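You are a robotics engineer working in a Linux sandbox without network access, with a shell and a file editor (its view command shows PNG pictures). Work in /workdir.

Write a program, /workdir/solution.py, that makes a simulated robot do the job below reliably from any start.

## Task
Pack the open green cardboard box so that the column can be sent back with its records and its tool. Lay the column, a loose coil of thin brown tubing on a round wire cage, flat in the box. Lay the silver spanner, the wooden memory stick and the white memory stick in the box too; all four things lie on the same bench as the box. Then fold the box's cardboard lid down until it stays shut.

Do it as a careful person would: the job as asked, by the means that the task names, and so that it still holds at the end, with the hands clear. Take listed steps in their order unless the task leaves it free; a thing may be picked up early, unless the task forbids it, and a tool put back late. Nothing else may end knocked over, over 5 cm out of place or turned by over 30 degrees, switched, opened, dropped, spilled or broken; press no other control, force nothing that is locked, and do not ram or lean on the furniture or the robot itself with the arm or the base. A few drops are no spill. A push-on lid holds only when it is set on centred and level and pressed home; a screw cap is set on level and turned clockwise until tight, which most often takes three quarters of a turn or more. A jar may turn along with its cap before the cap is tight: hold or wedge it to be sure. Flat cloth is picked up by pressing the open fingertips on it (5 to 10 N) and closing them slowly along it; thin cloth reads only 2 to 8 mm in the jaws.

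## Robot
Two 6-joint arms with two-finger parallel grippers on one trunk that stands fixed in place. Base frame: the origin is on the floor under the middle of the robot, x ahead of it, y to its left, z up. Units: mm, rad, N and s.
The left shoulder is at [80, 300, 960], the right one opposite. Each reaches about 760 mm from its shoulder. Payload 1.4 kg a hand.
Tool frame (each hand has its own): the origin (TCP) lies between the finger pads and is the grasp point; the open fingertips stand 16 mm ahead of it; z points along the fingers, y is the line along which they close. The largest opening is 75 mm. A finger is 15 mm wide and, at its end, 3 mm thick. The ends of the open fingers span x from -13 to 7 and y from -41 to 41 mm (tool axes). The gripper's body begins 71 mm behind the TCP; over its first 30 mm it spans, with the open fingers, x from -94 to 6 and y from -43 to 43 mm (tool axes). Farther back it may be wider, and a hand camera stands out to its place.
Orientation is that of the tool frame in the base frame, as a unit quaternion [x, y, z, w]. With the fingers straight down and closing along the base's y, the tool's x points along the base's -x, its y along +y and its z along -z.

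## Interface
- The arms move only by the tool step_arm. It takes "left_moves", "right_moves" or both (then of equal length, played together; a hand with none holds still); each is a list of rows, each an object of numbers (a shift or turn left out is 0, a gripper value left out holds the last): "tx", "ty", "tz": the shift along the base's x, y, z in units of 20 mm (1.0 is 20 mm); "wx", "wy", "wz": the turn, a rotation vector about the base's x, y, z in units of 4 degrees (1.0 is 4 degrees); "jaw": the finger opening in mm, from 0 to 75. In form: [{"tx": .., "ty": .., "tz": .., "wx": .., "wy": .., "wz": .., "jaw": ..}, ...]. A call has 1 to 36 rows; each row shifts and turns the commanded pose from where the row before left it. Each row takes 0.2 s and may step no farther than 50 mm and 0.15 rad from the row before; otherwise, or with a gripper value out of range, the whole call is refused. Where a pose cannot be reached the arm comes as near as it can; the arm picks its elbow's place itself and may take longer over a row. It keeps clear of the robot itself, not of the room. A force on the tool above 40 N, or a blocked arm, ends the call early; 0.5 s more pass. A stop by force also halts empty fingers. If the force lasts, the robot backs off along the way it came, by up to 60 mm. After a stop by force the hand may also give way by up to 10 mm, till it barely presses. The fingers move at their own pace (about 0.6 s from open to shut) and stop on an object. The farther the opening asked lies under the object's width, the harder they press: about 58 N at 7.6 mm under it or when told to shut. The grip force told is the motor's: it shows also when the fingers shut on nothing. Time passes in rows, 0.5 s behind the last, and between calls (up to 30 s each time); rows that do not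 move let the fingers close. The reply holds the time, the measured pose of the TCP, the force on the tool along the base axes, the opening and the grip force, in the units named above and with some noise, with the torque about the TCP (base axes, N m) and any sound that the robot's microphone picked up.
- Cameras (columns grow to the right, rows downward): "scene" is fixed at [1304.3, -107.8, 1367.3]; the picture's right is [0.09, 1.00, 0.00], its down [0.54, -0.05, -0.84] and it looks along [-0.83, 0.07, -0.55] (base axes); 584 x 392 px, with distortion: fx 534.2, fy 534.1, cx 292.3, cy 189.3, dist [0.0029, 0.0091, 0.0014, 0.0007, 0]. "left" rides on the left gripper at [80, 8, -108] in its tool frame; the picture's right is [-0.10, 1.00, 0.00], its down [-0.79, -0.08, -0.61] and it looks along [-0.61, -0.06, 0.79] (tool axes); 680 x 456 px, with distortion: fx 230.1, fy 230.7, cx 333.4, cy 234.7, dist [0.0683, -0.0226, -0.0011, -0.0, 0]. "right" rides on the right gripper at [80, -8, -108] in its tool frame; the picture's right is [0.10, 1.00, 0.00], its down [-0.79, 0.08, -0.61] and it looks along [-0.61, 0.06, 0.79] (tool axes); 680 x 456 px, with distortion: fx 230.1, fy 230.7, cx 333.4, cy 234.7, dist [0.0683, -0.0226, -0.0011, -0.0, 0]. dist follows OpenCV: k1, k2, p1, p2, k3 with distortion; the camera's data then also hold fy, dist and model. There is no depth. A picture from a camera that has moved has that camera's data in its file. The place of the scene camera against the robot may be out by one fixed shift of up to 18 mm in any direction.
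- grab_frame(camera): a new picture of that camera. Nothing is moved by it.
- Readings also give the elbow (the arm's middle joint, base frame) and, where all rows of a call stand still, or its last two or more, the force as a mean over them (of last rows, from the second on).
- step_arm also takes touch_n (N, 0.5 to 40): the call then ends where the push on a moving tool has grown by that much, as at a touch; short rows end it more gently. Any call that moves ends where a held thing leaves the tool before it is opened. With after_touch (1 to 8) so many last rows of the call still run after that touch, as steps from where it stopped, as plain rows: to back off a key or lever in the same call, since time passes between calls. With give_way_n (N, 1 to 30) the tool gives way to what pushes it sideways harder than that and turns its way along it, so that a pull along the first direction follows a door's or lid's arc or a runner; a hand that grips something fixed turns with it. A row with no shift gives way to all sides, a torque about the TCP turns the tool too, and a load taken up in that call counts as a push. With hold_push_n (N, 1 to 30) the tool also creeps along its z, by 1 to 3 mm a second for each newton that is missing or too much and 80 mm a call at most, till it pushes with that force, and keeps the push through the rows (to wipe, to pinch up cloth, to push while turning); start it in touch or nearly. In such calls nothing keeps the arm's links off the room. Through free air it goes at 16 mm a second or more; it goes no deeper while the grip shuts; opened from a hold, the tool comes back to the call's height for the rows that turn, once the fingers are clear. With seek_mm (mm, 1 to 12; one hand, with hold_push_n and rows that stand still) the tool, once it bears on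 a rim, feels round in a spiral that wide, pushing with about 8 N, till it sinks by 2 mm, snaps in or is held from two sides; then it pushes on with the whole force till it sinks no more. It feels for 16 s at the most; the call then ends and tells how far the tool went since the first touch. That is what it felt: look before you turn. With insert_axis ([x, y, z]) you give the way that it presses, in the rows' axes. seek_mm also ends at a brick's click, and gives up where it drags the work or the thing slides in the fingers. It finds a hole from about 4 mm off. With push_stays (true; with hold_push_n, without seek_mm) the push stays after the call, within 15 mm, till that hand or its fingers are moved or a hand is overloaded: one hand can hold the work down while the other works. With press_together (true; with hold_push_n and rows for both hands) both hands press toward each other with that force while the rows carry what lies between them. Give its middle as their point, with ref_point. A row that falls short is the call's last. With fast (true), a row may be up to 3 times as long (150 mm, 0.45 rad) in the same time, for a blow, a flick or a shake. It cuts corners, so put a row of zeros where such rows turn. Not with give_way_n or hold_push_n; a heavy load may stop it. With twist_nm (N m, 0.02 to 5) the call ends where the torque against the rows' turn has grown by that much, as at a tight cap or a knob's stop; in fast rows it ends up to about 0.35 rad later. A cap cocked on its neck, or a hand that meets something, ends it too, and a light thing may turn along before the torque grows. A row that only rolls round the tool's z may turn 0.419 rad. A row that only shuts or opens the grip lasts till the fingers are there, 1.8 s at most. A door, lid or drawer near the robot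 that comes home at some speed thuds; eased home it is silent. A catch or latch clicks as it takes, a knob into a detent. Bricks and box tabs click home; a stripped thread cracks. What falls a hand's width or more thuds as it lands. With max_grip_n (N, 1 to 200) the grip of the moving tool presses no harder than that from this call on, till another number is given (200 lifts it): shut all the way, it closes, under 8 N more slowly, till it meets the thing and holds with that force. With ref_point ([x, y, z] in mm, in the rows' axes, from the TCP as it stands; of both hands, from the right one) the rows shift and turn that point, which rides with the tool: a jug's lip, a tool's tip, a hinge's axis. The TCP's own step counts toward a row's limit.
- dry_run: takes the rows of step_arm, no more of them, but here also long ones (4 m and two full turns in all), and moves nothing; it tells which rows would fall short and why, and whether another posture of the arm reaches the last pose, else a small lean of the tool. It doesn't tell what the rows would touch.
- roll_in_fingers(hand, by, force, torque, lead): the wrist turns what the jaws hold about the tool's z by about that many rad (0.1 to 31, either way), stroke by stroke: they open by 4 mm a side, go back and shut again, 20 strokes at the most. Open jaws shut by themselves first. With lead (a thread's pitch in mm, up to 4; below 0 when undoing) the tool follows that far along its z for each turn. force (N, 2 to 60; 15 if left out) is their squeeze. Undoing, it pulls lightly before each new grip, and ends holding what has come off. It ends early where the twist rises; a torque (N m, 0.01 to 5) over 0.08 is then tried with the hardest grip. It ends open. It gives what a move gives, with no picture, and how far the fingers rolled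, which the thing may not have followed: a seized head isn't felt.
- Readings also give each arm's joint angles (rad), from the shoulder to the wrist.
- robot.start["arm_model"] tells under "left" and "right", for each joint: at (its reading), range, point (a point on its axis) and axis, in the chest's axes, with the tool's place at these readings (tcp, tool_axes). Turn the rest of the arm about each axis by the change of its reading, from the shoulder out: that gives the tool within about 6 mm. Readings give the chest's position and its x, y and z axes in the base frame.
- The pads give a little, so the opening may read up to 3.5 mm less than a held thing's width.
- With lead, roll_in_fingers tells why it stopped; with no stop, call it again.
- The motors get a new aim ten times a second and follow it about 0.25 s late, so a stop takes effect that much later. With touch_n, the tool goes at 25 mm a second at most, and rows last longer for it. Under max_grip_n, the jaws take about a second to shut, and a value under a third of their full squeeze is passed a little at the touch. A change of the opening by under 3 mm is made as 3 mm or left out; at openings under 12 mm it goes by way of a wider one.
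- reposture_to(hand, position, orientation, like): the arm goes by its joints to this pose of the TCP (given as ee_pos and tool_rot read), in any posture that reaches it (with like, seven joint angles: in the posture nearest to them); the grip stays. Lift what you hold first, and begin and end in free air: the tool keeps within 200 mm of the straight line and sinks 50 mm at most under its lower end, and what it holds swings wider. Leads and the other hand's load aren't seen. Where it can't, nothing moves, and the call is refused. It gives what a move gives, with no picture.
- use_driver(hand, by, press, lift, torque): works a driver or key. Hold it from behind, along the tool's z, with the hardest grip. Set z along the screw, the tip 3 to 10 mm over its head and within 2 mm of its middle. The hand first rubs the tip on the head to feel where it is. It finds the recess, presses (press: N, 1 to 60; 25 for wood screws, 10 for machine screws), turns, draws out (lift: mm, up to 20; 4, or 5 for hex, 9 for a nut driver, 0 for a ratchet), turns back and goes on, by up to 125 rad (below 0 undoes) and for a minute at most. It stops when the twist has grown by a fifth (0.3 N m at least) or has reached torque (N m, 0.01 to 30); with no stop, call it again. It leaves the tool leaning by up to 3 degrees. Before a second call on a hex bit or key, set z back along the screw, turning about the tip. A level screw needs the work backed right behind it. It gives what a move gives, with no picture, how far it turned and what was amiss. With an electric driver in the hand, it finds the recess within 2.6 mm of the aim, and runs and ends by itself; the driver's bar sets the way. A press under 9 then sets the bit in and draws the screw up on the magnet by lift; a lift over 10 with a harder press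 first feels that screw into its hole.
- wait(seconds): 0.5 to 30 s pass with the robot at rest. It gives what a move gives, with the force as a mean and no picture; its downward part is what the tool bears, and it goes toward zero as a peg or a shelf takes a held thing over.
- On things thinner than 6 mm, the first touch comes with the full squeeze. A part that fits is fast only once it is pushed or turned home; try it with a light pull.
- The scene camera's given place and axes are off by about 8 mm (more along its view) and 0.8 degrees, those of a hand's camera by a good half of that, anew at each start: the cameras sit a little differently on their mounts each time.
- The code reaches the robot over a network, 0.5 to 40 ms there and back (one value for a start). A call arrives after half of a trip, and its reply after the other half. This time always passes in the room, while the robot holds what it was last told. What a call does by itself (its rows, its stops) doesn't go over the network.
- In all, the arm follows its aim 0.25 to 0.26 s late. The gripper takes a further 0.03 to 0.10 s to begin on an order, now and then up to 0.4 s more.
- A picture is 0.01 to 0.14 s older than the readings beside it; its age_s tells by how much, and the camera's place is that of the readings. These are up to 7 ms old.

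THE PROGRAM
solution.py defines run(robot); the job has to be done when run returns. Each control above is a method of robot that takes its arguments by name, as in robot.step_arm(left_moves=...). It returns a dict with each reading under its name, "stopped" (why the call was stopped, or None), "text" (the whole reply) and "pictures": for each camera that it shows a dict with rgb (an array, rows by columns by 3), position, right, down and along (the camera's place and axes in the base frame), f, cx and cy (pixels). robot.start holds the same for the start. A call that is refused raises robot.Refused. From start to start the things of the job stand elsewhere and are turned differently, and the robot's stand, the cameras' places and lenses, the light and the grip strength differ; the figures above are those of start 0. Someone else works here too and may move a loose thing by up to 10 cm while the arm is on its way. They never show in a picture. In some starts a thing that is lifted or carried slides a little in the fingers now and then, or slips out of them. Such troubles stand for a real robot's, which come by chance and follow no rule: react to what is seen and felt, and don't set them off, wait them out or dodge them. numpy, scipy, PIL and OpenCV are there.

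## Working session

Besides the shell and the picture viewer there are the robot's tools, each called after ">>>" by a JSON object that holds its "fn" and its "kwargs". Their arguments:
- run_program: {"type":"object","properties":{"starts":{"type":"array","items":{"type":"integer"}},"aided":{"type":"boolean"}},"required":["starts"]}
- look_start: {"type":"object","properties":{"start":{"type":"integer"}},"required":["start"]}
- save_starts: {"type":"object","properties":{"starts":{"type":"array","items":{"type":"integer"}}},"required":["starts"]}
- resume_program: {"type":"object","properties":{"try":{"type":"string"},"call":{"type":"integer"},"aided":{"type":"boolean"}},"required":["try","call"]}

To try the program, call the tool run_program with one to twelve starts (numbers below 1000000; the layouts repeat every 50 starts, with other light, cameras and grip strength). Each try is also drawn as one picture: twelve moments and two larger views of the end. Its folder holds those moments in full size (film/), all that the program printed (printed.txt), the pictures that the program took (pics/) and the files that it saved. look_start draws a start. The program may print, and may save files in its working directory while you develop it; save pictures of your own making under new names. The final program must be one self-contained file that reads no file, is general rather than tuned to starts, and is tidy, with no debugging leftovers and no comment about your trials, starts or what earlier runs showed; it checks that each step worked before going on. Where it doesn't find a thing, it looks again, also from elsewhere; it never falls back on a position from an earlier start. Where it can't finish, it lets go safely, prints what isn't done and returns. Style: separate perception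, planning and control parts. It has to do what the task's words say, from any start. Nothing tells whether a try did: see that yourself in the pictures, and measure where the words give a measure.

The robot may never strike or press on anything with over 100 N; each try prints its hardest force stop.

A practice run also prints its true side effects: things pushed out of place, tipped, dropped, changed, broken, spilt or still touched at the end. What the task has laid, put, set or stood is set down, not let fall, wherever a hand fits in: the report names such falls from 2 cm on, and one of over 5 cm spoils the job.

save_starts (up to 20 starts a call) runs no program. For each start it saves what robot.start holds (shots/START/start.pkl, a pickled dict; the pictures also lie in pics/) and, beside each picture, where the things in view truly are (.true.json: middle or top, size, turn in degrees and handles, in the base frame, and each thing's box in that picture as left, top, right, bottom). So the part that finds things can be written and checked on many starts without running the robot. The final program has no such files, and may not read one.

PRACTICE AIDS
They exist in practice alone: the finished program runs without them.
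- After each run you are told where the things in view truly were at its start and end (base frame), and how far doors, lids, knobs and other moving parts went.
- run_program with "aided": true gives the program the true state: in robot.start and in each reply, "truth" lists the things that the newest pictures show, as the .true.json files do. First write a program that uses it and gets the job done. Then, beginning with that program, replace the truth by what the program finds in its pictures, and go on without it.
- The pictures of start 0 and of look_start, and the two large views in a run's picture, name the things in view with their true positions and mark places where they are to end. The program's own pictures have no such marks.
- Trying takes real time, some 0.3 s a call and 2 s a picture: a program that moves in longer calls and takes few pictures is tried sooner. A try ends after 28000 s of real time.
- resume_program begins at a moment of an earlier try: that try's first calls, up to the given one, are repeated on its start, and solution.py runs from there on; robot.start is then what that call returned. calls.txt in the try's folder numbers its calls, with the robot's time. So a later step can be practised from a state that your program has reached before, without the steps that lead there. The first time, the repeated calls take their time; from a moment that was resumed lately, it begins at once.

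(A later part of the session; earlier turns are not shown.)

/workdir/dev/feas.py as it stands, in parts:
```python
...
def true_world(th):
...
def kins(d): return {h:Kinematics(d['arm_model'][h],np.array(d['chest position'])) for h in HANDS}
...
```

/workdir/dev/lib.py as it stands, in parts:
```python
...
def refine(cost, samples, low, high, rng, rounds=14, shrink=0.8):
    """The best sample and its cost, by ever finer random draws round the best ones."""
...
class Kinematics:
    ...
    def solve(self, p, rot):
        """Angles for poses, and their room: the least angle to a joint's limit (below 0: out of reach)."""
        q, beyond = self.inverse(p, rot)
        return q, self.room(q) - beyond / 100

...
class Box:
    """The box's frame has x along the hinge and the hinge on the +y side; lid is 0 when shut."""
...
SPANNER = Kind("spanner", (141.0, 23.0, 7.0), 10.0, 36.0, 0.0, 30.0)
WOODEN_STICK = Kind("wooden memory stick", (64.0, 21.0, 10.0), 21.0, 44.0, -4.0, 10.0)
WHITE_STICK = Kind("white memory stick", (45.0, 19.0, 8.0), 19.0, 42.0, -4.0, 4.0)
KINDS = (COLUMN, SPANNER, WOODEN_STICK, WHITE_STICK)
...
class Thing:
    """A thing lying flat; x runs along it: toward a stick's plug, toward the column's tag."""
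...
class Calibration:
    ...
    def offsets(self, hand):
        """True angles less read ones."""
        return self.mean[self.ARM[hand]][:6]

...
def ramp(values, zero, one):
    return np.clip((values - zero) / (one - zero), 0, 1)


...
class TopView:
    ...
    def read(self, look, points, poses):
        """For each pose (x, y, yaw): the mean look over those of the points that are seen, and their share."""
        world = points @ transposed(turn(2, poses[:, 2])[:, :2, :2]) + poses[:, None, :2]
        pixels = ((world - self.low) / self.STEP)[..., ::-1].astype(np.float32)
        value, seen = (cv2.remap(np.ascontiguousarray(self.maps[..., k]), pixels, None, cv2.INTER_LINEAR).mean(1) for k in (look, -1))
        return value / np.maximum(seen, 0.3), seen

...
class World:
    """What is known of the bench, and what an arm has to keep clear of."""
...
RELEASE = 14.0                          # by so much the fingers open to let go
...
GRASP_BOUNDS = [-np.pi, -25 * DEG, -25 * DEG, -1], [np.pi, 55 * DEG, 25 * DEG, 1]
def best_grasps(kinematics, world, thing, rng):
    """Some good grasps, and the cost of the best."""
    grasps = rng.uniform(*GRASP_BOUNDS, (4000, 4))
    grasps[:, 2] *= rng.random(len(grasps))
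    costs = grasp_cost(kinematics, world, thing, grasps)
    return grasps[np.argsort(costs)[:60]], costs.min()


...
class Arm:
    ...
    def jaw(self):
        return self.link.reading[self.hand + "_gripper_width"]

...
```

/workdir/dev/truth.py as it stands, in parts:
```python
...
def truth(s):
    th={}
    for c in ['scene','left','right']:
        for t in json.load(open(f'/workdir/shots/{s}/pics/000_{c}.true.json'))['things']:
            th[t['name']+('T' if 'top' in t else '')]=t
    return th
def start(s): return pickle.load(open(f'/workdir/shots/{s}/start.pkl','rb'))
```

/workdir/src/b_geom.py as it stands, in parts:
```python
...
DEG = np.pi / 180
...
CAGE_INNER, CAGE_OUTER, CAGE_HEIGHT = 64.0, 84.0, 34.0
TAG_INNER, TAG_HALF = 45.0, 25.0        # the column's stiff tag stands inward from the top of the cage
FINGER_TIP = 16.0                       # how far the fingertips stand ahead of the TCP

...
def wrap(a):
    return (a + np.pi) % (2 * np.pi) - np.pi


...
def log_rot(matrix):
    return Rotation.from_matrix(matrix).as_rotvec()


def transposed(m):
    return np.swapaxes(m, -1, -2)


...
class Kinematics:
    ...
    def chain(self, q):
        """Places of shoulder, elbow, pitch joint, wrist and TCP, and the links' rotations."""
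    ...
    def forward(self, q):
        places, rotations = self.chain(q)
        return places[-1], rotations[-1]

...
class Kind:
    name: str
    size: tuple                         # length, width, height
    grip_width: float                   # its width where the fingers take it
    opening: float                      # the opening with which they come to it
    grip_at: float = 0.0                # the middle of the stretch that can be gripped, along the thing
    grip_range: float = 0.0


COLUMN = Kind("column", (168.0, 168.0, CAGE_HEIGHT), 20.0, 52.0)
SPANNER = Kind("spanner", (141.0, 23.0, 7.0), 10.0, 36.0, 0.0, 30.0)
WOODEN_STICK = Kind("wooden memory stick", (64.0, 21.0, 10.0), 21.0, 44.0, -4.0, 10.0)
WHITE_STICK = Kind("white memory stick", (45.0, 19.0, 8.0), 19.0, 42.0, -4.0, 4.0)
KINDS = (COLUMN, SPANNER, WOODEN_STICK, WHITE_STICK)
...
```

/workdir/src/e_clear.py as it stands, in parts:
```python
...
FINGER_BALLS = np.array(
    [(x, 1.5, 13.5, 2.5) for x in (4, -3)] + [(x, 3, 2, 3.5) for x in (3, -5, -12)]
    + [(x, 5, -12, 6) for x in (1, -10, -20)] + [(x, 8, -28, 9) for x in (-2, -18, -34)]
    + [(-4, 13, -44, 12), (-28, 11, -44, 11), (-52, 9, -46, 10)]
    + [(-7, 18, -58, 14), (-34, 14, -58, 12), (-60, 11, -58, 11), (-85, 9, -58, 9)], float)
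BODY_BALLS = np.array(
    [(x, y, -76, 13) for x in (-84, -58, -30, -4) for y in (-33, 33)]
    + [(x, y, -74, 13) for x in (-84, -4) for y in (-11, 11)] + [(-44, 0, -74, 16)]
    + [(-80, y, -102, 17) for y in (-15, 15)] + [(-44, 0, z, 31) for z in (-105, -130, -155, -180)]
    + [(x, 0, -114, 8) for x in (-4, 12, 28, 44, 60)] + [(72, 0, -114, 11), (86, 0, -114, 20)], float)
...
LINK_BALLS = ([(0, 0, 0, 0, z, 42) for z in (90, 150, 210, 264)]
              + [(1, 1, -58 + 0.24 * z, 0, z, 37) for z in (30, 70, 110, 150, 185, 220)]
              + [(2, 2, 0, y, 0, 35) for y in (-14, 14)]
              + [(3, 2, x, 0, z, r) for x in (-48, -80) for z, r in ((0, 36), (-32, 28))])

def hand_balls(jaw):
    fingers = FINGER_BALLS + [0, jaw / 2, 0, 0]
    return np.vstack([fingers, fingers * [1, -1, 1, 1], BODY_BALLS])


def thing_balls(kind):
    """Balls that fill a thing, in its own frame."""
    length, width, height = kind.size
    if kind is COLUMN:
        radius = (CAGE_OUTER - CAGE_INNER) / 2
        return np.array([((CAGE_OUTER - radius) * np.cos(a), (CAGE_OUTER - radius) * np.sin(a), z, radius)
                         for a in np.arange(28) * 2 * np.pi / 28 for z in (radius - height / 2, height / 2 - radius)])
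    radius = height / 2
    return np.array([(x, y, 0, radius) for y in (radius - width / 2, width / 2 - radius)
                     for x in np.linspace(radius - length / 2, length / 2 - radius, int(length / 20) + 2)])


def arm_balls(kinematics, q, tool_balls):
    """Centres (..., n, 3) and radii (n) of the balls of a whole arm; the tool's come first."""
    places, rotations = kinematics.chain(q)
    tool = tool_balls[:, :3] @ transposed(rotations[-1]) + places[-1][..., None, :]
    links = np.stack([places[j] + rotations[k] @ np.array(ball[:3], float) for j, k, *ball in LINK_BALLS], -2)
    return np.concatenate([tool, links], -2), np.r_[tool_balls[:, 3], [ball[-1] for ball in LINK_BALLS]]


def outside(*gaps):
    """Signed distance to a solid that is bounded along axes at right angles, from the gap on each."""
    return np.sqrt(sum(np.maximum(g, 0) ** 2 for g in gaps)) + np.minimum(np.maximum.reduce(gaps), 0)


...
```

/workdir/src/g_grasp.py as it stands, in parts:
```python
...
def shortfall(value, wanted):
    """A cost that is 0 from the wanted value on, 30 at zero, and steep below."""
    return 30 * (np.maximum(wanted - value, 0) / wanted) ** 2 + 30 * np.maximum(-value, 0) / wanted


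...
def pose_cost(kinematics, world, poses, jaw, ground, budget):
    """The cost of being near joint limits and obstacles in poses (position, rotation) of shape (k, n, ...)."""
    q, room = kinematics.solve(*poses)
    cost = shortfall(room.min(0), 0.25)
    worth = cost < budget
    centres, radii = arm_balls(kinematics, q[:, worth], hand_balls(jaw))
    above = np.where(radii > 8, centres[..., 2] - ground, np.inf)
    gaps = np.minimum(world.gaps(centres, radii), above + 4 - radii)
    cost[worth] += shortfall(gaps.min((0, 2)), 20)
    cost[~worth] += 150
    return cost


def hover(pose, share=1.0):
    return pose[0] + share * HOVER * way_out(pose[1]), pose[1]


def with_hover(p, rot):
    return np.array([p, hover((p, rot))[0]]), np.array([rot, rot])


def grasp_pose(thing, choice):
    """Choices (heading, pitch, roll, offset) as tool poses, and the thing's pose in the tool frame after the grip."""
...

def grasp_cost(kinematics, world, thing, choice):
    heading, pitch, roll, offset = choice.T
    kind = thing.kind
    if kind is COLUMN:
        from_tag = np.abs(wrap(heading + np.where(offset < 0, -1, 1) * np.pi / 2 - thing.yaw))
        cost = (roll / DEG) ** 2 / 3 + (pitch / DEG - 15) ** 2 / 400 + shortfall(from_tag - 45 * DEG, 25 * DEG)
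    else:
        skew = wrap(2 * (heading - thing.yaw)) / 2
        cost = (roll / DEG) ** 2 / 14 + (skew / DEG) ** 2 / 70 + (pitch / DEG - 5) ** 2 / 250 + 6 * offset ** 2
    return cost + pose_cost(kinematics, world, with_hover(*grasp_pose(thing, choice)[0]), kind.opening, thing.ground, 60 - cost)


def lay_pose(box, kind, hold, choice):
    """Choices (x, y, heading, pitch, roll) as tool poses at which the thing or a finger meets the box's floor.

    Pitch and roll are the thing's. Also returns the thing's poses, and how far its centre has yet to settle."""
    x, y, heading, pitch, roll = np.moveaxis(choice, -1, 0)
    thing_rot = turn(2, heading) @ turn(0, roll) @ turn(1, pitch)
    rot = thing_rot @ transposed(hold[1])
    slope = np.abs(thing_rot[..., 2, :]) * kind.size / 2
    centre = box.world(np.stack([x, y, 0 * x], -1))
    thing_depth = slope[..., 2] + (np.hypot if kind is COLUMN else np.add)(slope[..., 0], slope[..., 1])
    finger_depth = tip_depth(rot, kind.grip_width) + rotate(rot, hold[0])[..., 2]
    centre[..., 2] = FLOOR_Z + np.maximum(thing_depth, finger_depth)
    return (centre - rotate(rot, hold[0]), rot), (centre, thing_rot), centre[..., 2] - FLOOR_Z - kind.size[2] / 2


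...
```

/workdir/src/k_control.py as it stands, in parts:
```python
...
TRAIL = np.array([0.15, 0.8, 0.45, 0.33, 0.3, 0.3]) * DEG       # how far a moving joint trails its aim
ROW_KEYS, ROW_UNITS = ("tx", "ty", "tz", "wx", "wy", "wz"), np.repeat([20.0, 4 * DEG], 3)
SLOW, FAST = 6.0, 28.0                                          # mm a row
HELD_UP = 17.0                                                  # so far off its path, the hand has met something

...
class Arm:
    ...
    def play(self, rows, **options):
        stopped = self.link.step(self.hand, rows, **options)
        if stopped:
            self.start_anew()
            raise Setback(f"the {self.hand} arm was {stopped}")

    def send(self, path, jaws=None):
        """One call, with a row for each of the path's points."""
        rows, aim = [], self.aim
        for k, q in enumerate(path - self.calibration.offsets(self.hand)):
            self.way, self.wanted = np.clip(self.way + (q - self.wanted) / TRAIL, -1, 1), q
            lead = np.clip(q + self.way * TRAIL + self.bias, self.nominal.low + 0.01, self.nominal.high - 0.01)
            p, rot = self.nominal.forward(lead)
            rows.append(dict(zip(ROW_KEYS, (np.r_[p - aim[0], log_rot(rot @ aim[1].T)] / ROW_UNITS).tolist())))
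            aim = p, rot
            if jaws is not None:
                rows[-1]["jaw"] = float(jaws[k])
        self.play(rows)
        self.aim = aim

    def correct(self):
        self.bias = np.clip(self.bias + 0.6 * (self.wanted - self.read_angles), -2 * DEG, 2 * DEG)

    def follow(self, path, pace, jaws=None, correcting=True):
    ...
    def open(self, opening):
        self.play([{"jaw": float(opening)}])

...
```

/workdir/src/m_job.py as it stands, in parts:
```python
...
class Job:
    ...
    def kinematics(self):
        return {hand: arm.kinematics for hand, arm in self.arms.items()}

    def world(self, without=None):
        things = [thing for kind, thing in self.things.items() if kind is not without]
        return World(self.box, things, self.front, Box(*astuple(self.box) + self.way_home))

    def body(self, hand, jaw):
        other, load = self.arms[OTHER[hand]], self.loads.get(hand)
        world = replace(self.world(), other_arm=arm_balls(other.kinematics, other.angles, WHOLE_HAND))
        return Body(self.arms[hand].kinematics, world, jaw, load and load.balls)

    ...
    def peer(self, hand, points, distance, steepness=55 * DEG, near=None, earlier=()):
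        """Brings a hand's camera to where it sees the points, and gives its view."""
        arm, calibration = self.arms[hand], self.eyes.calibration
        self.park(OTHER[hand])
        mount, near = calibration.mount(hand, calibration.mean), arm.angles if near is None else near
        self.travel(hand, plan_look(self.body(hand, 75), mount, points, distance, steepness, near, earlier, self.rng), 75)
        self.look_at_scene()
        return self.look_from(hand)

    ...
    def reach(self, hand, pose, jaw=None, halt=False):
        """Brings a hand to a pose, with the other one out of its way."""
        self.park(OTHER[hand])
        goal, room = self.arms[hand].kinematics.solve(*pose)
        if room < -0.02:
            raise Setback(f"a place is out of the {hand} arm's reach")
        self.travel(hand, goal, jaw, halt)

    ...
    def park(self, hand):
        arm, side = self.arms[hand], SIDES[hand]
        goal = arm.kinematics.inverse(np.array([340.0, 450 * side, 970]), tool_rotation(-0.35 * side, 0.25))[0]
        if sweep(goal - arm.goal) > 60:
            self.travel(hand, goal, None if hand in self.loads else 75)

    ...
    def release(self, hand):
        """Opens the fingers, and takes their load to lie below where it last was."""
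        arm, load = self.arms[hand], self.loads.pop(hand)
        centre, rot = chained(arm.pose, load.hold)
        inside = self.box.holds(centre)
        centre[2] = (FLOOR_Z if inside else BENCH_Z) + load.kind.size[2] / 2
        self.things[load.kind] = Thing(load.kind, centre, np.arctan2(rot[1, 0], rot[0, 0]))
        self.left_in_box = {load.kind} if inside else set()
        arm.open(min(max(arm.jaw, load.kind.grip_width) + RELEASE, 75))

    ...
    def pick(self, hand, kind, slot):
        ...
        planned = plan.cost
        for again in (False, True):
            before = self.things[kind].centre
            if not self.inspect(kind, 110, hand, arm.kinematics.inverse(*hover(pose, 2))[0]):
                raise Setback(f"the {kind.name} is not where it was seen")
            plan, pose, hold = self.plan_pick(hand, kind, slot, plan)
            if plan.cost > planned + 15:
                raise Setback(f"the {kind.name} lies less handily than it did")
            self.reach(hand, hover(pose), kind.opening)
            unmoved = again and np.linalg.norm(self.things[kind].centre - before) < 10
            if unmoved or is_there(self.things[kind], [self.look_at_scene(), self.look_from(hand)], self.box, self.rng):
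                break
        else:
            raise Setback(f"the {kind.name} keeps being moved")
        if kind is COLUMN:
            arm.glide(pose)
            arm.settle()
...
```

```bash
cd /workdir; cat > /tmp/ed.py <<'EOF'
import re
def sub(path, old, new, count=1):
    s = open('/workdir/src/' + path).read()
    assert s.count(old) >= 1, (path, old)
    assert count == 0 or s.count(old) == count, (path, old, s.count(old))
    open('/workdir/src/' + path, 'w').write(s.replace(old, new))
def between(path, start, end, new):
    s = open('/workdir/src/' + path).read()
    i = s.index(start); j = s.index(end, i + 1) if end else len(s)
    open('/workdir/src/' + path, 'w').write(s[:i] + new + s[j:])
EOF
cp /tmp/ed.py dev/ed.py
cat > /tmp/e1.py <<'EOF'
import sys; sys.path.insert(0,'/workdir/dev')
from ed import *
between('k_control.py','    def send(self','    def correct(', '''    def send(self, path, jaws=None):
        """Plays a row for each of the path's points; a row that would be too long is split."""
        rows, aim, way, wanted = [], self.aim, self.way, self.wanted
        for k, q in enumerate(path - self.calibration.offsets(self.hand)):
            way, wanted = np.clip(way + (q - wanted) / TRAIL, -1, 1), q
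            lead = np.clip(q + way * TRAIL + self.bias, self.nominal.low + 0.01, self.nominal.high - 0.01)
            p, rot = self.nominal.forward(lead)
            step = np.array([p - aim[0], log_rot(rot @ aim[1].T)])
            parts = int(np.max(np.linalg.norm(step, axis=1) / ROW_LIMITS)) + 1
            row = dict(zip(ROW_KEYS, (step.ravel() / ROW_UNITS / parts).tolist()))
            rows += [row if jaws is None else dict(row, jaw=float(np.clip(jaws[k], 0, WIDE_OPEN)))] * parts
            aim = p, rot
        for first in range(0, len(rows), CALL_ROWS):
            self.play(rows[first:first + CALL_ROWS])
        self.aim, self.way, self.wanted = aim, way, wanted

''')
sub('k_control.py','SLOW, FAST = 6.0','ROW_LIMITS, CALL_ROWS = (48.0, 0.145), 36\nSLOW, FAST = 6.0')
sub('k_control.py','HELD_UP = 17.0','HELD_UP = 24.0')
sub('b_geom.py',"FINGER_TIP = 16.0 ","WIDE_OPEN = 75.0\nFINGER_TIP = 16.0 ")
sub('m_job.py','self.body(hand, 75), mount, points, distance, steepness, near, earlier, self.rng), 75)','self.body(hand, WIDE_OPEN), mount, points, distance, steepness, near, earlier, self.rng), WIDE_OPEN)')
sub('m_job.py','None if hand in self.loads else 75)','None if hand in self.loads else WIDE_OPEN)')
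sub('m_job.py','+ RELEASE, 75))','+ RELEASE, WIDE_OPEN))')
EOF
python /tmp/e1.py; grep -n "75" src/*.py | grep -v "0\.75\|750" | head; cat src/h_lid.py; grep -n -A45 "pack spanner" runs/013_start7/trace.txt | cut -c1-200 | head -90
```

```text
src/b_geom.py:16:WIDE_OPEN = 75.0
src/c_view.py:238:    points = pairs[:, 0] + way * np.resize([0.125, 0.375, 0.625, 0.875], len(way))[:, None]
src/d2_things.py:45:                      [patch(-48, 42, 8, 12, 4), patch(-48, 42, -12, -8, 4), patch(-82, -75, -4, 4), patch(75, 82, -4, 4)], 0.45),
src/d2_things.py:48:    WHITE_STICK: Template(7, [(WHITE, 0.375, patch(-21, -8, -8, 8, 3)), (WHITE, 0.375, patch(-5, 8, -8, 8, 3)),
src/h_lid.py:14:    y = LID_LENGTH - inset - np.maximum(np.abs(place) * 3 - 1, 0) * 75
src/h_lid.py:84:    low, high = [-1, 10, -4, -0.9, -0.9, 14], [1, 35, 1, 0.9, 0.9, 75]
src/i_stage.py:9:TURNS = np.array([0, 20, -20, 35, -35, 55, -55, 75, -75, 100, -100]) * DEG
# ======================================================================================
# Planning: how to handle the lid
# ======================================================================================

LID_WIDE, LID_LET_GO = 98 * DEG, 6 * DEG
LID_APPROACH = 50.0
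ACROSS_LID = np.array([[0, 0, 1], [1, 0, 0], [0, 1, 0]], float)     # the tool closes along the lid's normal


def lid_pose(box, choice):
    """Choices (place round the edge, inset, spin, flip, tilt, twist) as tool poses with the lid between the fingers."""
    place, inset, spin, flip, tilt, twist = np.moveaxis(choice, -1, 0)
    x = np.clip(place * 3, -1, 1) * (BOX_HALF[0] - inset)
    y = LID_LENGTH - inset - np.maximum(np.abs(place) * 3 - 1, 0) * 75
    origin, lid = box.lid_frame()
    rot = lid @ turn(2, spin) @ ACROSS_LID @ turn(2, np.pi * (flip < 0)) @ turn(0, tilt) @ turn(2, twist)
    return np.stack([x, y, 0 * x], -1) @ lid.T + origin - 4 * rot[..., 2], rot


def backed_off(pose, by=LID_APPROACH):
    return pose[0] - by * pose[1][..., 2], pose[1]


def lid_gaps(kinematics, world, q, jaw):
    """The fingers' least gap to the lid, the fingers' to all else, and that of the rest of the arm."""
    count = 2 * len(FINGER_BALLS)
    centres, radii = arm_balls(kinematics, q, hand_balls(0.0))
    centres[:, :count] += (np.repeat([0.5, -0.5], count // 2) * jaw[:, None])[..., None] * kinematics.forward(q)[1][:, None, :, 1]
    to_lid = lid_distance(world.box, centres) - radii
    to_rest = np.minimum(world.gaps(centres, radii, lid=False), centres[..., 2] - BENCH_Z - radii)
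    return to_lid[:, :count].min(1), to_rest[:, :count].min(1), np.minimum(to_lid, to_rest)[:, count:].min(1)


def steps_cost(kinematics, steps, cost, budget=90):
    """Adds the worst cost over steps (world, pose, opening, gap wanted between fingers and lid, and all else)."""
    solved = [kinematics.solve(*pose) for _, pose, *_ in steps]
    q, room = (np.array(part) for part in zip(*solved))
    cost = cost + shortfall(room.min(0), 0.25) + 40 * np.maximum(np.abs(np.diff(q, axis=0)).max((0, 2)) - 0.6, 0)
    worth = cost < budget
    worst = np.zeros(worth.sum())
    for (world, _, jaw, lid_gap, other_gap), angles in zip(steps, q):
        to_lid, to_rest, arm = lid_gaps(kinematics, world, angles[worth], np.broadcast_to(jaw, cost.shape)[worth])
        here = shortfall(to_rest, other_gap) + shortfall(arm, 25)
        worst = np.maximum(worst, here + (shortfall(to_lid, lid_gap) if lid_gap else 0))
    cost[worth] += worst
    cost[~worth] += 200
    return cost


def lid_inset(local):
    """How far inside the lid's side edges and free edge points in its frame are."""
    return np.minimum(BOX_HALF[0] - np.abs(local[..., 0]), LID_LENGTH - local[..., 1])


def swing_steps(box, angle, choice, count):
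    """Choices (flip, then place, inset, spin, tilt, twist, opening at the start and at the end) as (box, pose, opening)."""
    steps = []
    for share in np.linspace(0, 1, count):
        now = choice[..., 1:7] + share * (choice[..., 7:] - choice[..., 1:7])
        there = replace(box, lid=box.lid + share * (angle - box.lid))
        steps.append((there, lid_pose(there, np.concatenate([now[..., :3], choice[..., :1], now[..., 3:5]], -1)), now[..., 5]))
    return steps


def plan_swing(kinematics, world, angle, rng):
    """How the open fingers, one on either side of the lid, can lead it down; and the cost of that."""
    def cost(choice):
        folds = swing_steps(world.box, angle, choice, 6)
        hold = np.inf
        for box, (p, rot), jaw in folds:
            origin, lid = box.lid_frame()
            for side in (0.5, -0.5):
                tip = p + 12 * rot[..., 2] + side * jaw[:, None] * rot[..., 1]
                hold = np.minimum(hold, lid_inset((tip - origin) @ lid))
        steps = [(replace(world, box=box), pose, jaw, 5, 5) for box, pose, jaw in folds]
        first, last = steps[0], steps[-1]
        steps = [(first[0], backed_off(first[1]), first[2], 8, 10), *steps,
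                 (last[0], backed_off(last[1]), last[2], 5, 5)]
        ends = [(backed_off(pose, LID_APPROACH - FINGER_TIP)[0] - box.lid_frame()[0]) @ box.lid_frame()[1] for box, pose, _ in (folds[0], folds[-1])]
        out = -np.maximum(*map(lid_inset, ends))
        wander = np.abs(choice[:, 1] - choice[:, 7])
        return steps_cost(kinematics, steps, shortfall(hold, 18) + shortfall(out, 5) + 30 * wander ** 2 + choice[:, 6] / 30 + choice[:, 12] / 10)

    low, high = [-1, 10, -4, -0.9, -0.9, 14], [1, 35, 1, 0.9, 0.9, 75]
    low, high = np.r_[-1, low, low], np.r_[1, high, high]
    samples = rng.uniform(low, high, (20000, 13))
    samples[:, 7] = np.clip(samples[:, 1] + rng.normal(size=len(samples)) * 0.1, -1, 1)
    for spin, place in ((3, 1), (9, 7)):
        samples[:, spin] = -np.pi / 2 * (1 + np.clip(samples[:, place] * 3, -1, 1)) + rng.normal(size=len(samples)) * 0.6
    samples[:, [4, 5, 10, 11]] *= rng.random((len(samples), 1))
    return refine(cost, np.clip(samples, low, high), low, high, rng, rounds=22, shrink=0.88)


66:[  151 c92 p30] pack spanner
67-[  151 c94 p32]    fit left ok  n61 1.00 s0 err [ 1.9 -0.4  0.1  0.4] off [-0.3  0.1  0.1 -0.1 -1.6 -3.1] doubt 1.6
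68-[  151 c95 p33]    fit right ok  n73 0.90 s1 err [ 1.8 -0.4  0.2  0.3] off [ 0.2  0.2  0.4 -0.6  1.5  3.4] doubt 2.7
69-[  151 c95 p33]    spot wooden memory stick ['s', 'l', 'r'] 0.59 [ 650.9 -252.1] err [  1.4 -13. ] yaw -180
70-[  151 c95 p33]    spot spanner ['s', 'l', 'r'] 0.70 [ 698.3 -399.6] err [ 0.3 -0.6] yaw 1
71-[  151 c95 p33]    spot white memory stick ['s', 'l', 'r'] 0.70 [ 578.  -394.8] err [-0.  -1.5] yaw -5
72-[  151 c95 p33]    plan_stage right None 47
73-[  151 c95 p33]    plan_legs 8 [('left', array([148.5, -58.9, 838. ])), ('right', array([-135.8,  112.6,  896.8]))]
74-[  151 c95 p33] slide_leg left [553.8  -0.4  91.7  96.1]
75-[  185 c96 p33]    travel left p [561.4 159.5 849. ] miss [-1.8 -0.5  0. ] F [-5.8, 1.8, 1.5] jaw 56.0 clear 25 34s
76-[  185 c98 p35]    fit left ok  n42 0.66 s6 err [1.4 0.1 0.2 0.4] off [-0.3  0.1  0.1 -0.3 -1.6 -3.2] doubt 1.4
77-[  186 c99 p35]    travel left p [559.8 159.8 837.6] miss [-0.3  0.1 -0.4] F [1.4, 0.0, 0.7] jaw 56.0 clear 24 1s
78-[  186 c99 p35]    settle left p [559.8 159.8 837.6] miss [-0.3  0.1 -0.4] F [1.4, 0.0, 0.7] jaw 56.0
79-[  190 c100 p35]    grip left p [557.7 159.9 835.2] miss [-2.4  0.2 -2.8] F [-0.9, -0.1, 1.4] jaw 2.9
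80-[  194 c104 p35]    settle left p [609.1 150.3 837.5] miss [ 0.8  0.5 -0.5] F [-14.4, 3.7, -3.1] jaw 2.9
81-[  195 c105 p35]    open left p [609.  150.3 837.9] miss [ 0.7  0.5 -0.1] F [-1.1, 1.2, 0.1] jaw 56.2
82-[  195 c106 p36] slide_leg right [553.8  -0.4  74.2  96.1]
83-[  200 c107 p36]    travel left p [341.  451.3 976.2] miss [1.  1.3 6.2] F [4.8, 2.0, 2.1] jaw 75.0 clear 103 5s
84-[  204 c108 p36]    travel right p [ 451.4 -156.7  893.6] miss [ 0.9 -1.3 -2. ] F [-1.9, 1.0, 0.9] jaw 56.0 clear 24 4s
85-[  204 c110 p38]    fit right BAD n64 0.53 s6 err [ 1.1 -0.9 -0.1  0.7] off [ 0.2  0.2  0.4 -0.6  1.5  3.4] doubt 2.4
86-[  205 c111 p38]    travel right p [ 448.6 -142.   892.9] miss [-1.2 -0.7 -4. ] F [-5.9, 2.8, 1.3] jaw 56.0 clear 22 1s
87-[  208 c115 p38]    settle right p [ 451.  -140.9  894.8] miss [ 1.1  0.4 -2.1] F [2.4, -1.5, -0.1] jaw 56.0
88-[  211 c116 p38]    grip right p [ 449.7 -140.5  897.4] miss [-0.2  0.8  0.5] F [0.7, -1.7, 0.2] jaw 1.6
89-[  216 c120 p38]    settle right p [ 407.6 -100.2  898.6] miss [-0.8  0.2  1.8] F [3.3, 0.0, -3.2] jaw 1.6
90-[  217 c121 p38]    open right p [412.2 -99.5 905.3] miss [3.7 0.9 8.4] F [2.9, -0.3, -0.6] jaw 56.4
91-[  217 c122 p39] pick right spanner None
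92-[  217 c122 p39]    plan_transfer 20+17 grasp [-54.7  40.    9.6] 0.64 lay [-59.  -50.5] [-132.4  -12.3    2.7]
93-[  226 c126 p39]    travel right p [ 721.4 -380.7  885.4] miss [-1.5 -0.7 -1. ] F [-16.7, 2.4, -0.5] jaw 75.0 clear 54 10s
94-[  226 c128 p41]    fit right BAD n0 0.00 s0 err [ 0.7 -0.5 -0.2  0.9] off [ 0.2  0.2  0.4 -0.6  1.5  3.4] doubt 3.6
95-[  226 c128 p41]    spot spanner ['r'] 0.89 [ 697.6 -406. ] err [ 3.6 -5.9] yaw -0
96-[  226 c128 p41]    plan_transfer 20+17 grasp [-54.7  40.    9.2] 0.65 lay [-59.  -53.4] [-129.6  -10.5    4.4]
97-[  230 c129 p41]    travel right p [ 681.2 -378.9  805.5] miss [-0.9 -1.4 -0.9] F [6.2, -0.6, 0.8] jaw 36.0 clear 34 4s
98-[  230 c131 p43]    fit right BAD n0 0.00 s0 err [ 0.7 -0.5 -0.2  0.9] off [ 0.2  0.2  0.4 -0.6  1.5  3.4] doubt 3.4
99-[  230 c131 p43]    is_there True [0.76, 0.79, 0.76]
100-[  234 c134 p43]    settle right p [ 687.4 -382.1  773.3] miss [ 1.  -0.6 -0.7] F [9.8, 0.6, -0.2] jaw 36.0
101-[  236 c136 p43]    touch_down right p [ 689.4 -383.3  768.9] miss [ 2.1 -0.9  7.8] F [-14.3, 1.1, 2.9] jaw 36.0
102-[  238 c137 p43]    grip right p [ 693.2 -383.9  769.6] miss [ 5.9 -1.5  8.5] F [2.9, -0.3, 1.4] jaw 0.0
103-[  239 c138 p43]    open right p [ 693.4 -383.5  768.6] miss [ 6.1 -1.1  7.5] F [3.4, 0.6, 1.5] jaw 24.1
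104-[  239 c138 p43] SETBACK the fingers have missed the spanner
105-[  239 c138 p43] recover
106-[  246 c142 p43]    travel right p [ 340.  -449.4  972.1] miss [-0.   0.6  2.1] F [4.3, -1.5, 0.8] jaw 75.0 clear 104 4s
107:[  246 c142 p43] pack spanner
108-[  246 c144 p45]    fit left ok  n107 0.91 s5 err [ 0.5 -0.3 -0.2  0.5] off [-0.3  0.1  0.2 -0.4 -1.3 -3.2] doubt 2.1
109-[  246 c145 p46]    fit right BAD n39 0.24 s7 err [ 0.5 -0.3 -0.2  0.5] off [ 0.2  0.2  0.4 -0.6  1.5  3.4] doubt 2.7
110-[  246 c145 p46]    spot wooden memory stick ['s', 'l', 'r'] 0.62 [ 650.5 -252.7] err [  4. -13.] yaw -179
111-[  246 c145 p46]    spot spanner ['s', 'l', 'r'] 0.74 [ 718.7 -392.7] err [4.8 0.3] yaw 2
112-[  246 c145 p46]    spot white memory stick ['s', 'l', 'r'] 0.72 [ 577.7 -393.8] err [ 3.7 -0.4] yaw -5
113-[  246 c145 p46]    plan_stage right None 45
114-[  246 c145 p46] pick right spanner None
115-[  246 c145 p46]    plan_transfer 25+22 grasp [-51.6  45.1  12.6] 0.18 lay [-67.2 -59. ] [-123.6  -13.7    4.5]
116-[  260 c146 p46]    travel right p [ 741.2 -371.8  894.4] miss [-0.6  0.5  1.1] F [-12.6, 1.0, -0.8] jaw 75.0 clear 56 14s
117-[  260 c148 p48]    fit right BAD n0 0.00 s0 err [ 0.6 -0.4 -0.2  0.7] off [ 0.2  0.2  0.4 -0.6  1.5  3.4] doubt 3.5
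118-[  260 c148 p48]    spot spanner ['r'] 0.89 [ 717.6 -395.6] err [ 3.7 -2.5] yaw -1
119-[  260 c148 p48]    plan_transfer 26+19 grasp [-49.9  45.1  11.2] 0.23 lay [-65.4 -60.4] [-123.   -12.1    2.1]
120-[  264 c149 p48]    travel right p [ 704.7 -378.5  810.6] miss [1.3 0.6 4.8] F [-15.7, -0.7, 1.4] jaw 36.0 clear 39 4s
121-[  264 c151 p50]    fit right BAD n0 0.00 s0 err [ 0.6 -0.4 -0.2  0.8] off [ 0.2  0.2  0.4 -0.6  1.5  3.4] doubt 3.5
122-[  264 c151 p50]    is_there True [0.68, 0.76, 0.71]
123-[  267 c153 p50]    settle right p [ 708.3 -382.8  773. ] miss [-0.2  0.4 -0.5] F [-16.4, 2.0, 3.8] jaw 36.0
124-[  269 c155 p50]    touch_down right p [ 712.6 -384.5  769.2] miss [ 3.1 -0.4  8.5] F [-0.1, 1.2, 4.2] jaw 36.0
125-[  271 c156 p50]    grip right p [ 716.2 -385.9  769.3] miss [ 6.7 -1.8  8.6] F [-4.7, 0.7, 2.4] jaw 0.0
126-[  272 c157 p50]    open right p [ 718.7 -384.4  768.6] miss [ 9.3 -0.4  7.9] F [-1.0, -0.1, 1.6] jaw 23.9
127-[  272 c157 p50] SETBACK the fingers have missed the spanner
128-[  272 c157 p50] recover
129-[  279 c161 p50]    travel right p [ 340.1 -449.8  972.8] miss [0.1 0.2 2.8] F [6.4, -3.3, 2.2] jaw 74.6 clear 104 4s
130:[  279 c161 p50] pack spanner
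131-[  279 c163 p52]    fit left ok  n107 0.91 s2 err [ 0.6 -0.4 -0.2  0.6] off [-0.3 -0.   0.2 -0.4 -1.2 -3.2] doubt 2.0
132-[  279 c164 p53]    fit right BAD n42 0.26 s7 err [ 0.6 -0.4 -0.2  0.6] off [ 0.2  0.2  0.4 -0.6  1.5  3.4] doubt 2.6
133-[  279 c164 p53]    spot wooden memory stick ['s', 'l', 'r'] 0.62 [ 650.6 -252.8] err [  4. -13.] yaw -177
134-[  279 c164 p53]    spot spanner ['s', 'l', 'r'] 0.72 [ 742.3 -382.6] err [ 5.3 -0.4] yaw 179
135-[  279 c164 p53]    spot white memory stick ['s', 'l', 'r'] 0.71 [ 578.  -394.3] err [ 4.  -0.8] yaw -4
136-[  279 c164 p53]    plan_stage right None 64
137-[  279 c164 p53] pick right spanner None
138-[  279 c164 p53]    plan_transfer 40+23 grasp [-41.5  45.8  14.1] -0.80 lay [-52.1 -51.4] [46.  13.5 -1.8]
139-[  292 c165 p53]    travel right p [ 747.4 -371.4  890.7] miss [-1.1 -0.3  1.6] F [-1.3, 0.4, 0.6] jaw 74.6 clear 54 13s
140-[  292 c167 p55]    fit right BAD n0 0.00 s0 err [ 0.6 -0.5 -0.2  0.8] off [ 0.2  0.2  0.4 -0.6  1.5  3.4] doubt 3.6
141-[  292 c167 p55]    spot spanner ['r'] 0.89 [ 741.4 -385.3] err [ 4.4 -3.1] yaw -0
142-[  292 c167 p55]    plan_transfer 40+21 grasp [-40.   46.   13.7] 0.44 lay [-60.7 -61.6] [-121.8  -11.4    6.3]
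143-[  296 c168 p55]    travel right p [ 725.1 -366.4  809.4] miss [ 2.8 -0.9  3.6] F [-9.6, 0.6, 2.2] jaw 36.5 clear 37 4s
144-[  296 c170 p57]    fit right BAD n0 0.00 s0 err [ 0.6 -0.5 -0.2  0.9] off [ 0.2  0.2  0.4 -0.6  1.5  3.4] doubt 3.6
145-[  296 c170 p57]    is_there True [0.66, 0.78, 0.66]
146-[  298 c172 p57]    settle right p [ 726.9 -368.4  773.1] miss [-1.5  0.2 -0.4] F [-9.7, -0.3, 2.0] jaw 36.5
147-[  300 c174 p57]    touch_down right p [ 733.9 -370.2  771.8] miss [ 4.2 -0.9 11.1] F [-1.0, 1.0, 2.1] jaw 36.5
148-[  302 c175 p57]    grip right p [ 735.6 -370.6  767.3] miss [ 6.  -1.3  6.6] F [-1.7, 1.0, 2.0] jaw 0.0
149-[  303 c176 p57]    open right p [ 738.5 -367.6  769.2] miss [8.9 1.7 8.5] F [-2.5, 1.2, 0.8] jaw 23.9
150-[  303 c176 p57] SETBACK the fingers have missed the spanner
151-[  303 c176 p57] recover
152-[  311 c180 p57]    travel right p [ 341.4 -449.8  974.7] miss [1.3 0.2 4.7] F [6.9, -2.8, 2.0] jaw 75.0 clear 104 4s
153:[  311 c180 p57] pack spanner
154-[  311 c182 p59]    fit left ok  n108 0.91 s1 err [ 0.6 -0.5 -0.2  0.6] off [-0.3 -0.1  0.2 -0.4 -1.1 -3.2] doubt 1.9
155-[  311 c183 p60]    fit right BAD n41 0.25 s7 err [ 0.6 -0.5 -0.2  0.6] off [ 0.2  0.2  0.3 -0.6  1.5  3.4] doubt 2.6
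```

```bash
cd /workdir; cat > /tmp/e2.py <<'EOF'
import sys; sys.path.insert(0,'/workdir/dev')
from ed import *
between('b_geom.py','    grip_width: float ','COLUMN = Kind','''    grip_width: float                   # its width and its height where the fingers take it
    grip_height: float
    opening: float                      # the opening with which they come to it
    grip_at: float = 0.0                # the middle of the stretch that can be gripped, along the thing
    grip_range: float = 0.0


''')
sub('b_geom.py','CAGE_HEIGHT), 20.0, 52.0)','CAGE_HEIGHT), 20.0, CAGE_HEIGHT, 52.0)')
sub('b_geom.py','7.0), 10.0, 36.0,','7.0), 10.0, 4.0, 38.0,')
sub('b_geom.py','10.0), 21.0, 44.0,','10.0), 21.0, 10.0, 44.0,')
sub('b_geom.py','8.0), 19.0, 42.0,','8.0), 19.0, 8.0, 42.0,')
between('e_clear.py','def hand_balls','def thing_balls','''def hand_balls(jaw):
    """The hand's balls, the fingers' first, for an opening or an array of them."""
    sides = np.repeat([0.5, -0.5, 0], [len(FINGER_BALLS), len(FINGER_BALLS), len(BODY_BALLS)])
    shut = np.vstack([FINGER_BALLS, FINGER_BALLS * [1, -1, 1, 1], BODY_BALLS])
    return shut + np.multiply.outer(jaw, np.outer(sides, [0, 1, 0, 0]))


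''')
between('e_clear.py','def arm_balls','def outside','''def arm_balls(kinematics, q, tool_balls):
    """Centres (..., n, 3) and radii (n) of the balls of a whole arm; the tool's come first."""
    places, rotations = kinematics.chain(q)
    tool = tool_balls[..., :3] @ transposed(rotations[-1]) + places[-1][..., None, :]
    links = np.stack([places[j] + rotations[k] @ np.array(ball[:3], float) for j, k, *ball in LINK_BALLS], -2)
    tool_radii = tool_balls[..., 3].reshape(-1, tool.shape[-2]).max(0, initial=0)
    return np.concatenate([tool, links], -2), np.r_[tool_radii, [ball[-1] for ball in LINK_BALLS]]


''')
sub('h_lid.py','''    centres, radii = arm_balls(kinematics, q, hand_balls(0.0))
    centres[:, :count] += (np.repeat([0.5, -0.5], count // 2) * jaw[:, None])[..., None] * kinematics.forward(q)[1][:, None, :, 1]
''','''    centres, radii = arm_balls(kinematics, q, hand_balls(jaw))
''')
sub('h_lid.py','0.9, 0.9, 75]','0.9, 0.9, WIDE_OPEN]')
sub('g_grasp.py','hand_balls(jaw))','hand_balls(np.broadcast_to(jaw, cost.shape)[worth]))')
between('g_grasp.py','def grasp_cost','def lay_pose','''def grasp_skew(thing, choice):
    """By how much the closing fingers have to turn the thing."""
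    return wrap(2 * (choice[..., 0] - thing.yaw)) / 2 * (thing.kind is not COLUMN)


def grasp_opening(thing, choice):
    return np.minimum(thing.kind.opening + 36 * grasp_skew(thing, choice) ** 2, WIDE_OPEN)


def grasp_cost(kinematics, world, thing, choice):
    heading, pitch, roll, offset = choice.T
    kind, pose, opening = thing.kind, grasp_pose(thing, choice)[0], grasp_opening(thing, choice)
    if kind is COLUMN:
        from_tag = np.abs(wrap(heading + np.where(offset < 0, -1, 1) * np.pi / 2 - thing.yaw))
        cost = (roll / DEG) ** 2 / 3 + (pitch / DEG - 15) ** 2 / 400 + shortfall(from_tag - 45 * DEG, 25 * DEG)
    else:
        skew, apart = grasp_skew(thing, choice) / DEG, opening[:, None] * pose[1][..., 1]
        cost = skew ** 2 / 150 + (skew / 32) ** 4 + (pitch / DEG - 5) ** 2 / 250 + 6 * offset ** 2
        cost += 12 * (apart[:, 2] / kind.grip_height) ** 2      # the higher finger may pass over the thing
        for side in (0.5, -0.5):                                # a finger beyond the bench's edge may catch on it
            tip = pose[0] + FINGER_TIP * pose[1][..., 2] + side * apart
            cost += ramp(tip[:, 0], world.front + 8, world.front + 2) * shortfall(np.maximum(2 * side * apart[:, 2], 0), 5)
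    return cost + pose_cost(kinematics, world, with_hover(*pose), opening, thing.ground, 60 - cost)


''')
sub('m_job.py','self.reach(hand, hover(pose), kind.opening)','self.reach(hand, hover(pose), grasp_opening(self.things[kind], plan.grasp))')
EOF
python /tmp/e2.py; dev/build.sh dev/dbg.py; cat dev/feas6.py; cat dev/truth.py | head -50
```

```text
from feas import *
from multiprocessing import Pool
np.set_printoptions(precision=1,suppress=True,linewidth=200)
def job(s):
    d=start(s);box,T=true_world(truth(s));K=kins(d);rng=np.random.default_rng(0);t=time.time();home=box
    out=f'{s:2d} {box.x:.0f},{box.y:4.0f},{box.yaw/DEG:4.0f}: '
    w=World(box,list(T.values()),pickle.load(open('front.pkl','rb'))[s],box)
    for k in KINDS:
        th=[x for x in w.things if x.kind is k][0]
        slots=column_slots(K,w,rng) if k is COLUMN else {None:0}
        st=plan_stage(K,w,th,slots,rng);b=st.box
        out+=' | '
        if b.lid!=w.box.lid: out+='W '
        if b.yaw!=w.box.yaw or b.x!=w.box.x: out+=f'[{b.x-home.x:.0f},{b.y-home.y:.0f},{(b.yaw-home.yaw)/DEG:.0f}] '
        if b.yaw!=w.box.yaw or b.x!=w.box.x: L,c=plan_legs(K,replace(w,box=replace(w.box,lid=b.lid)),b,rng);out+=f'{len(L)}:{c:.0f} '
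        w=moved_world(w,b);w.things=[x for x in w.things if x.kind is not k]
        tr=plan_transfer(K[st.hand],w,th,rng,st.slot)
        hold=grasp_pose(th,tr.grasp)[1];_,(c,R),settle=lay_pose(w.box,k,hold,tr.lay)
        def info(pose,jaw):
            q,room=K[st.hand].solve(*with_hover(*pose));cc,r=arm_balls(K[st.hand],q,hand_balls(jaw));g=w.gaps(cc,r).min(0)
            return f'room {room.min():.2f} gap {g.min():.0f}#{g.argmin()}'
        ex=''
        if tr.grasp_cost>8: ex+=f' (g {np.linalg.norm(th.centre[:2]-K[st.hand].base[:2]):.0f} pitch {tr.grasp[1]/DEG:.0f} roll {tr.grasp[2]/DEG:.0f} {info(grasp_pose(th,tr.grasp)[0],k.opening)})'
        if tr.lay_cost>9: ex+=f' (l settle {settle:.0f} tilt {tr.lay[3:]/DEG} at {tr.lay[:2]} {info(lay_pose(w.box,k,hold,tr.lay)[0],k.grip_width+14)})'
        w.things.append(Thing(k,c-settle*UP,tr.lay[2]))
        out+=f'{st.hand[0]} {tr.grasp_cost:.0f}+{tr.lay_cost:.0f}'+ex
    if b.x!=home.x or b.yaw!=home.yaw:
        L,c=plan_legs(K,w,replace(home,lid=b.lid),rng);out+=f' back {len(L)}:{c:.0f}'
    return out+f'  {time.time()-t:.0f}s'
with Pool(2) as p:
    for o in p.imap(job,[int(a) for a in sys.argv[1:]] or range(40)): print(o,flush=True)
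import json,pickle
def truth(s):
    th={}
    for c in ['scene','left','right']:
        for t in json.load(open(f'/workdir/shots/{s}/pics/000_{c}.true.json'))['things']:
            th[t['name']+('T' if 'top' in t else '')]=t
    return th
def start(s): return pickle.load(open(f'/workdir/shots/{s}/start.pkl','rb'))
```

```bash
cd /workdir/dev; cat > feas7.py <<'EOF'
from feas import *
np.set_printoptions(precision=0,suppress=True,linewidth=200)
d=start(0);K=kins(d)['right'];rng=np.random.default_rng(0)
print(K.base)
R={k:[] for k in KINDS}
for s in range(40):
    box,T=true_world(truth(s))
    for t in T.values(): R[t.kind].append(np.hypot(*(t.centre[:2]*[1,1 if t.kind is not COLUMN else -1]-K.base[:2])))
for k in KINDS: print(k.name,np.sort(R[k])[[0,1,2,-8,-7,-6,-5,-4,-3,-2,-1]])
w=World(Box(3000,0,0,1.4),[],320)
for kind in (SPANNER,WHITE_STICK,WOODEN_STICK):
  for r in (560,600,630,660,690,720,750):
    o=f'{kind.name[:4]} {r}: '
    for a in (90,70,45,0):
        th=Thing(kind,np.array([K.base[0]+r,K.base[1],750+kind.size[2]/2]),a*DEG)
        f=lambda c:grasp_cost(K,w,th,c)
        g,c=refine(f,best_grasps(K,w,th,rng)[0],*GRASP_BOUNDS,rng)
        o+=f'| {c:3.0f} skew {grasp_skew(th,g)/DEG:3.0f} p {g[1]/DEG:3.0f} r {g[2]/DEG:3.0f} o {g[3]:4.1f} room {K.solve(*grasp_pose(th,g)[0])[1]:.2f} '
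    print(o)
EOF
OMP_NUM_THREADS=1 python feas7.py
```

```text
[  60. -300.  960.]
column [373. 373. 384. 546. 546. 551. 554. 593. 601. 610. 647.]
spanner [413. 414. 444. 558. 559. 565. 598. 617. 619. 621. 643.]
wooden memory stick [292. 308. 323. 474. 474. 474. 502. 510. 554. 585. 590.]
white memory stick [275. 340. 340. 500. 501. 518. 523. 525. 526. 566. 570.]
span 560: |   6 skew -23 p -18 r   1 o  0.1 room 0.24 |   2 skew  -4 p -17 r   1 o -0.1 room 0.23 |   1 skew  -3 p  22 r  -0 o -0.1 room 0.29 |   1 skew  -0 p  19 r   0 o -0.0 room 0.28 
span 600: |  15 skew  33 p  45 r   1 o -0.1 room 0.25 |   7 skew -17 p  41 r  -1 o -0.0 room 0.25 |   3 skew  -6 p  33 r  -0 o -0.1 room 0.25 |   2 skew  -0 p  27 r   0 o -0.1 room 0.25 
span 630: |  25 skew -44 p  46 r  -1 o  0.2 room 0.22 |  12 skew -26 p  45 r  -1 o -0.1 room 0.24 |   6 skew  -9 p  40 r  -0 o -0.1 room 0.25 |   3 skew  -0 p  34 r  -0 o -0.1 room 0.25 
span 660: |  46 skew -57 p  48 r  -1 o  0.3 room 0.19 |  23 skew -40 p  46 r  -1 o -0.3 room 0.22 |   9 skew -17 p  45 r  -0 o -0.3 room 0.24 |   5 skew   0 p  41 r   0 o -0.2 room 0.24 
span 690: | 105 skew -65 p  54 r  -1 o  0.4 room 0.16 |  53 skew -53 p  49 r  -1 o -0.9 room 0.17 |  20 skew -28 p  46 r  -1 o -1.0 room 0.22 |   9 skew   0 p  45 r  -0 o -0.6 room 0.24 
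span 720: | 394 skew  78 p  55 r   1 o -0.4 room -0.26 | 225 skew -64 p  55 r  -1 o -1.0 room 0.08 |  61 skew -39 p  52 r  -1 o -1.0 room 0.14 |  28 skew  -1 p  50 r   0 o -1.0 room 0.17 
span 750: | 617 skew  81 p  55 r   2 o -0.3 room -0.54 | 498 skew -66 p  55 r  -1 o -1.0 room -0.44 | 381 skew -43 p  55 r  -1 o -1.0 room -0.33 | 279 skew -14 p  55 r  15 o -1.0 room -0.02 
whit 560: |   5 skew  20 p -14 r  -3 o  0.0 room 0.27 |   2 skew  -3 p -13 r   2 o  0.0 room 0.23 |   1 skew  -2 p  21 r  -1 o -0.0 room 0.29 |   1 skew  -0 p  18 r  -0 o -0.0 room 0.28 
whit 600: |  15 skew -31 p  45 r  -2 o  0.0 room 0.25 |   7 skew -16 p  40 r  -2 o -0.0 room 0.26 |   3 skew  -5 p  32 r  -1 o -0.0 room 0.26 |   2 skew   0 p  27 r   0 o -0.0 room 0.25 
whit 630: |  23 skew  41 p  46 r   3 o -0.0 room 0.22 |  11 skew -23 p  45 r  -2 o -0.0 room 0.24 |   6 skew  -9 p  40 r  -1 o -0.0 room 0.25 |   3 skew  -0 p  34 r  -0 o -0.0 room 0.25 
whit 660: |  43 skew  54 p  48 r   4 o -0.0 room 0.20 |  21 skew -37 p  46 r  -3 o -0.0 room 0.22 |   9 skew -17 p  45 r  -2 o -0.1 room 0.24 |   5 skew  -0 p  41 r   0 o -0.0 room 0.25 
whit 690: |  93 skew  63 p  53 r   4 o -0.2 room 0.17 |  54 skew -50 p  50 r  -5 o -0.2 room 0.16 |  28 skew -29 p  49 r  -5 o -0.3 room 0.18 |  16 skew   2 p  48 r  -2 o -0.4 room 0.19 
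whit 720: | 321 skew -69 p  55 r -16 o  0.1 room 0.00 | 260 skew -42 p  55 r -18 o -0.5 room 0.06 | 101 skew -21 p  54 r -17 o -0.6 room 0.12 |  82 skew  14 p  53 r -15 o -1.0 room 0.10 
whit 750: | 596 skew  71 p  55 r  13 o -0.0 room -0.50 | 517 skew -37 p  55 r -25 o -0.7 room -0.38 | 435 skew -17 p  55 r -25 o -1.0 room -0.33 | 427 skew -20 p  55 r  25 o -1.0 room -0.31 
wood 560: |   5 skew  17 p -11 r  -5 o -0.0 room 0.29 |   2 skew  -2 p -11 r   3 o -0.0 room 0.24 |   1 skew  -2 p  21 r  -1 o -0.0 room 0.29 |   1 skew   0 p  18 r  -0 o -0.0 room 0.29 
wood 600: |  14 skew  29 p  44 r   4 o -0.0 room 0.25 |   7 skew -16 p  39 r  -3 o -0.0 room 0.26 |   3 skew  -5 p  32 r  -1 o -0.0 room 0.26 |   2 skew  -0 p  27 r   0 o -0.0 room 0.25 
wood 630: |  22 skew  38 p  46 r   5 o -0.1 room 0.23 |  11 skew -22 p  45 r  -3 o -0.0 room 0.24 |   5 skew  -8 p  40 r  -2 o -0.0 room 0.24 |   3 skew  -0 p  34 r   0 o -0.0 room 0.25 
wood 660: |  41 skew  51 p  47 r   6 o -0.1 room 0.20 |  20 skew -34 p  46 r  -5 o -0.1 room 0.22 |   9 skew -15 p  45 r  -3 o -0.1 room 0.24 |   5 skew  -0 p  41 r   0 o -0.1 room 0.25 
wood 690: |  85 skew  61 p  52 r   7 o -0.2 room 0.17 |  49 skew -42 p  49 r -10 o -0.4 room 0.17 |  24 skew -25 p  48 r  -8 o -0.5 room 0.20 |  13 skew   2 p  47 r  -2 o -0.6 room 0.21 
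wood 720: | 288 skew  65 p  55 r  18 o -0.1 room 0.05 | 233 skew -39 p  55 r -20 o -0.7 room 0.12 |  69 skew -12 p  50 r -24 o -1.0 room 0.16 |  58 skew -12 p  52 r  13 o -1.0 room 0.14 
wood 750: | 557 skew  61 p  55 r  25 o -0.1 room -0.38 | 470 skew -39 p  55 r -25 o -1.0 room -0.35 | 388 skew -18 p  55 r -25 o -1.0 room -0.28 | 367 skew  21 p  55 r -25 o -1.0 room -0.24 
```

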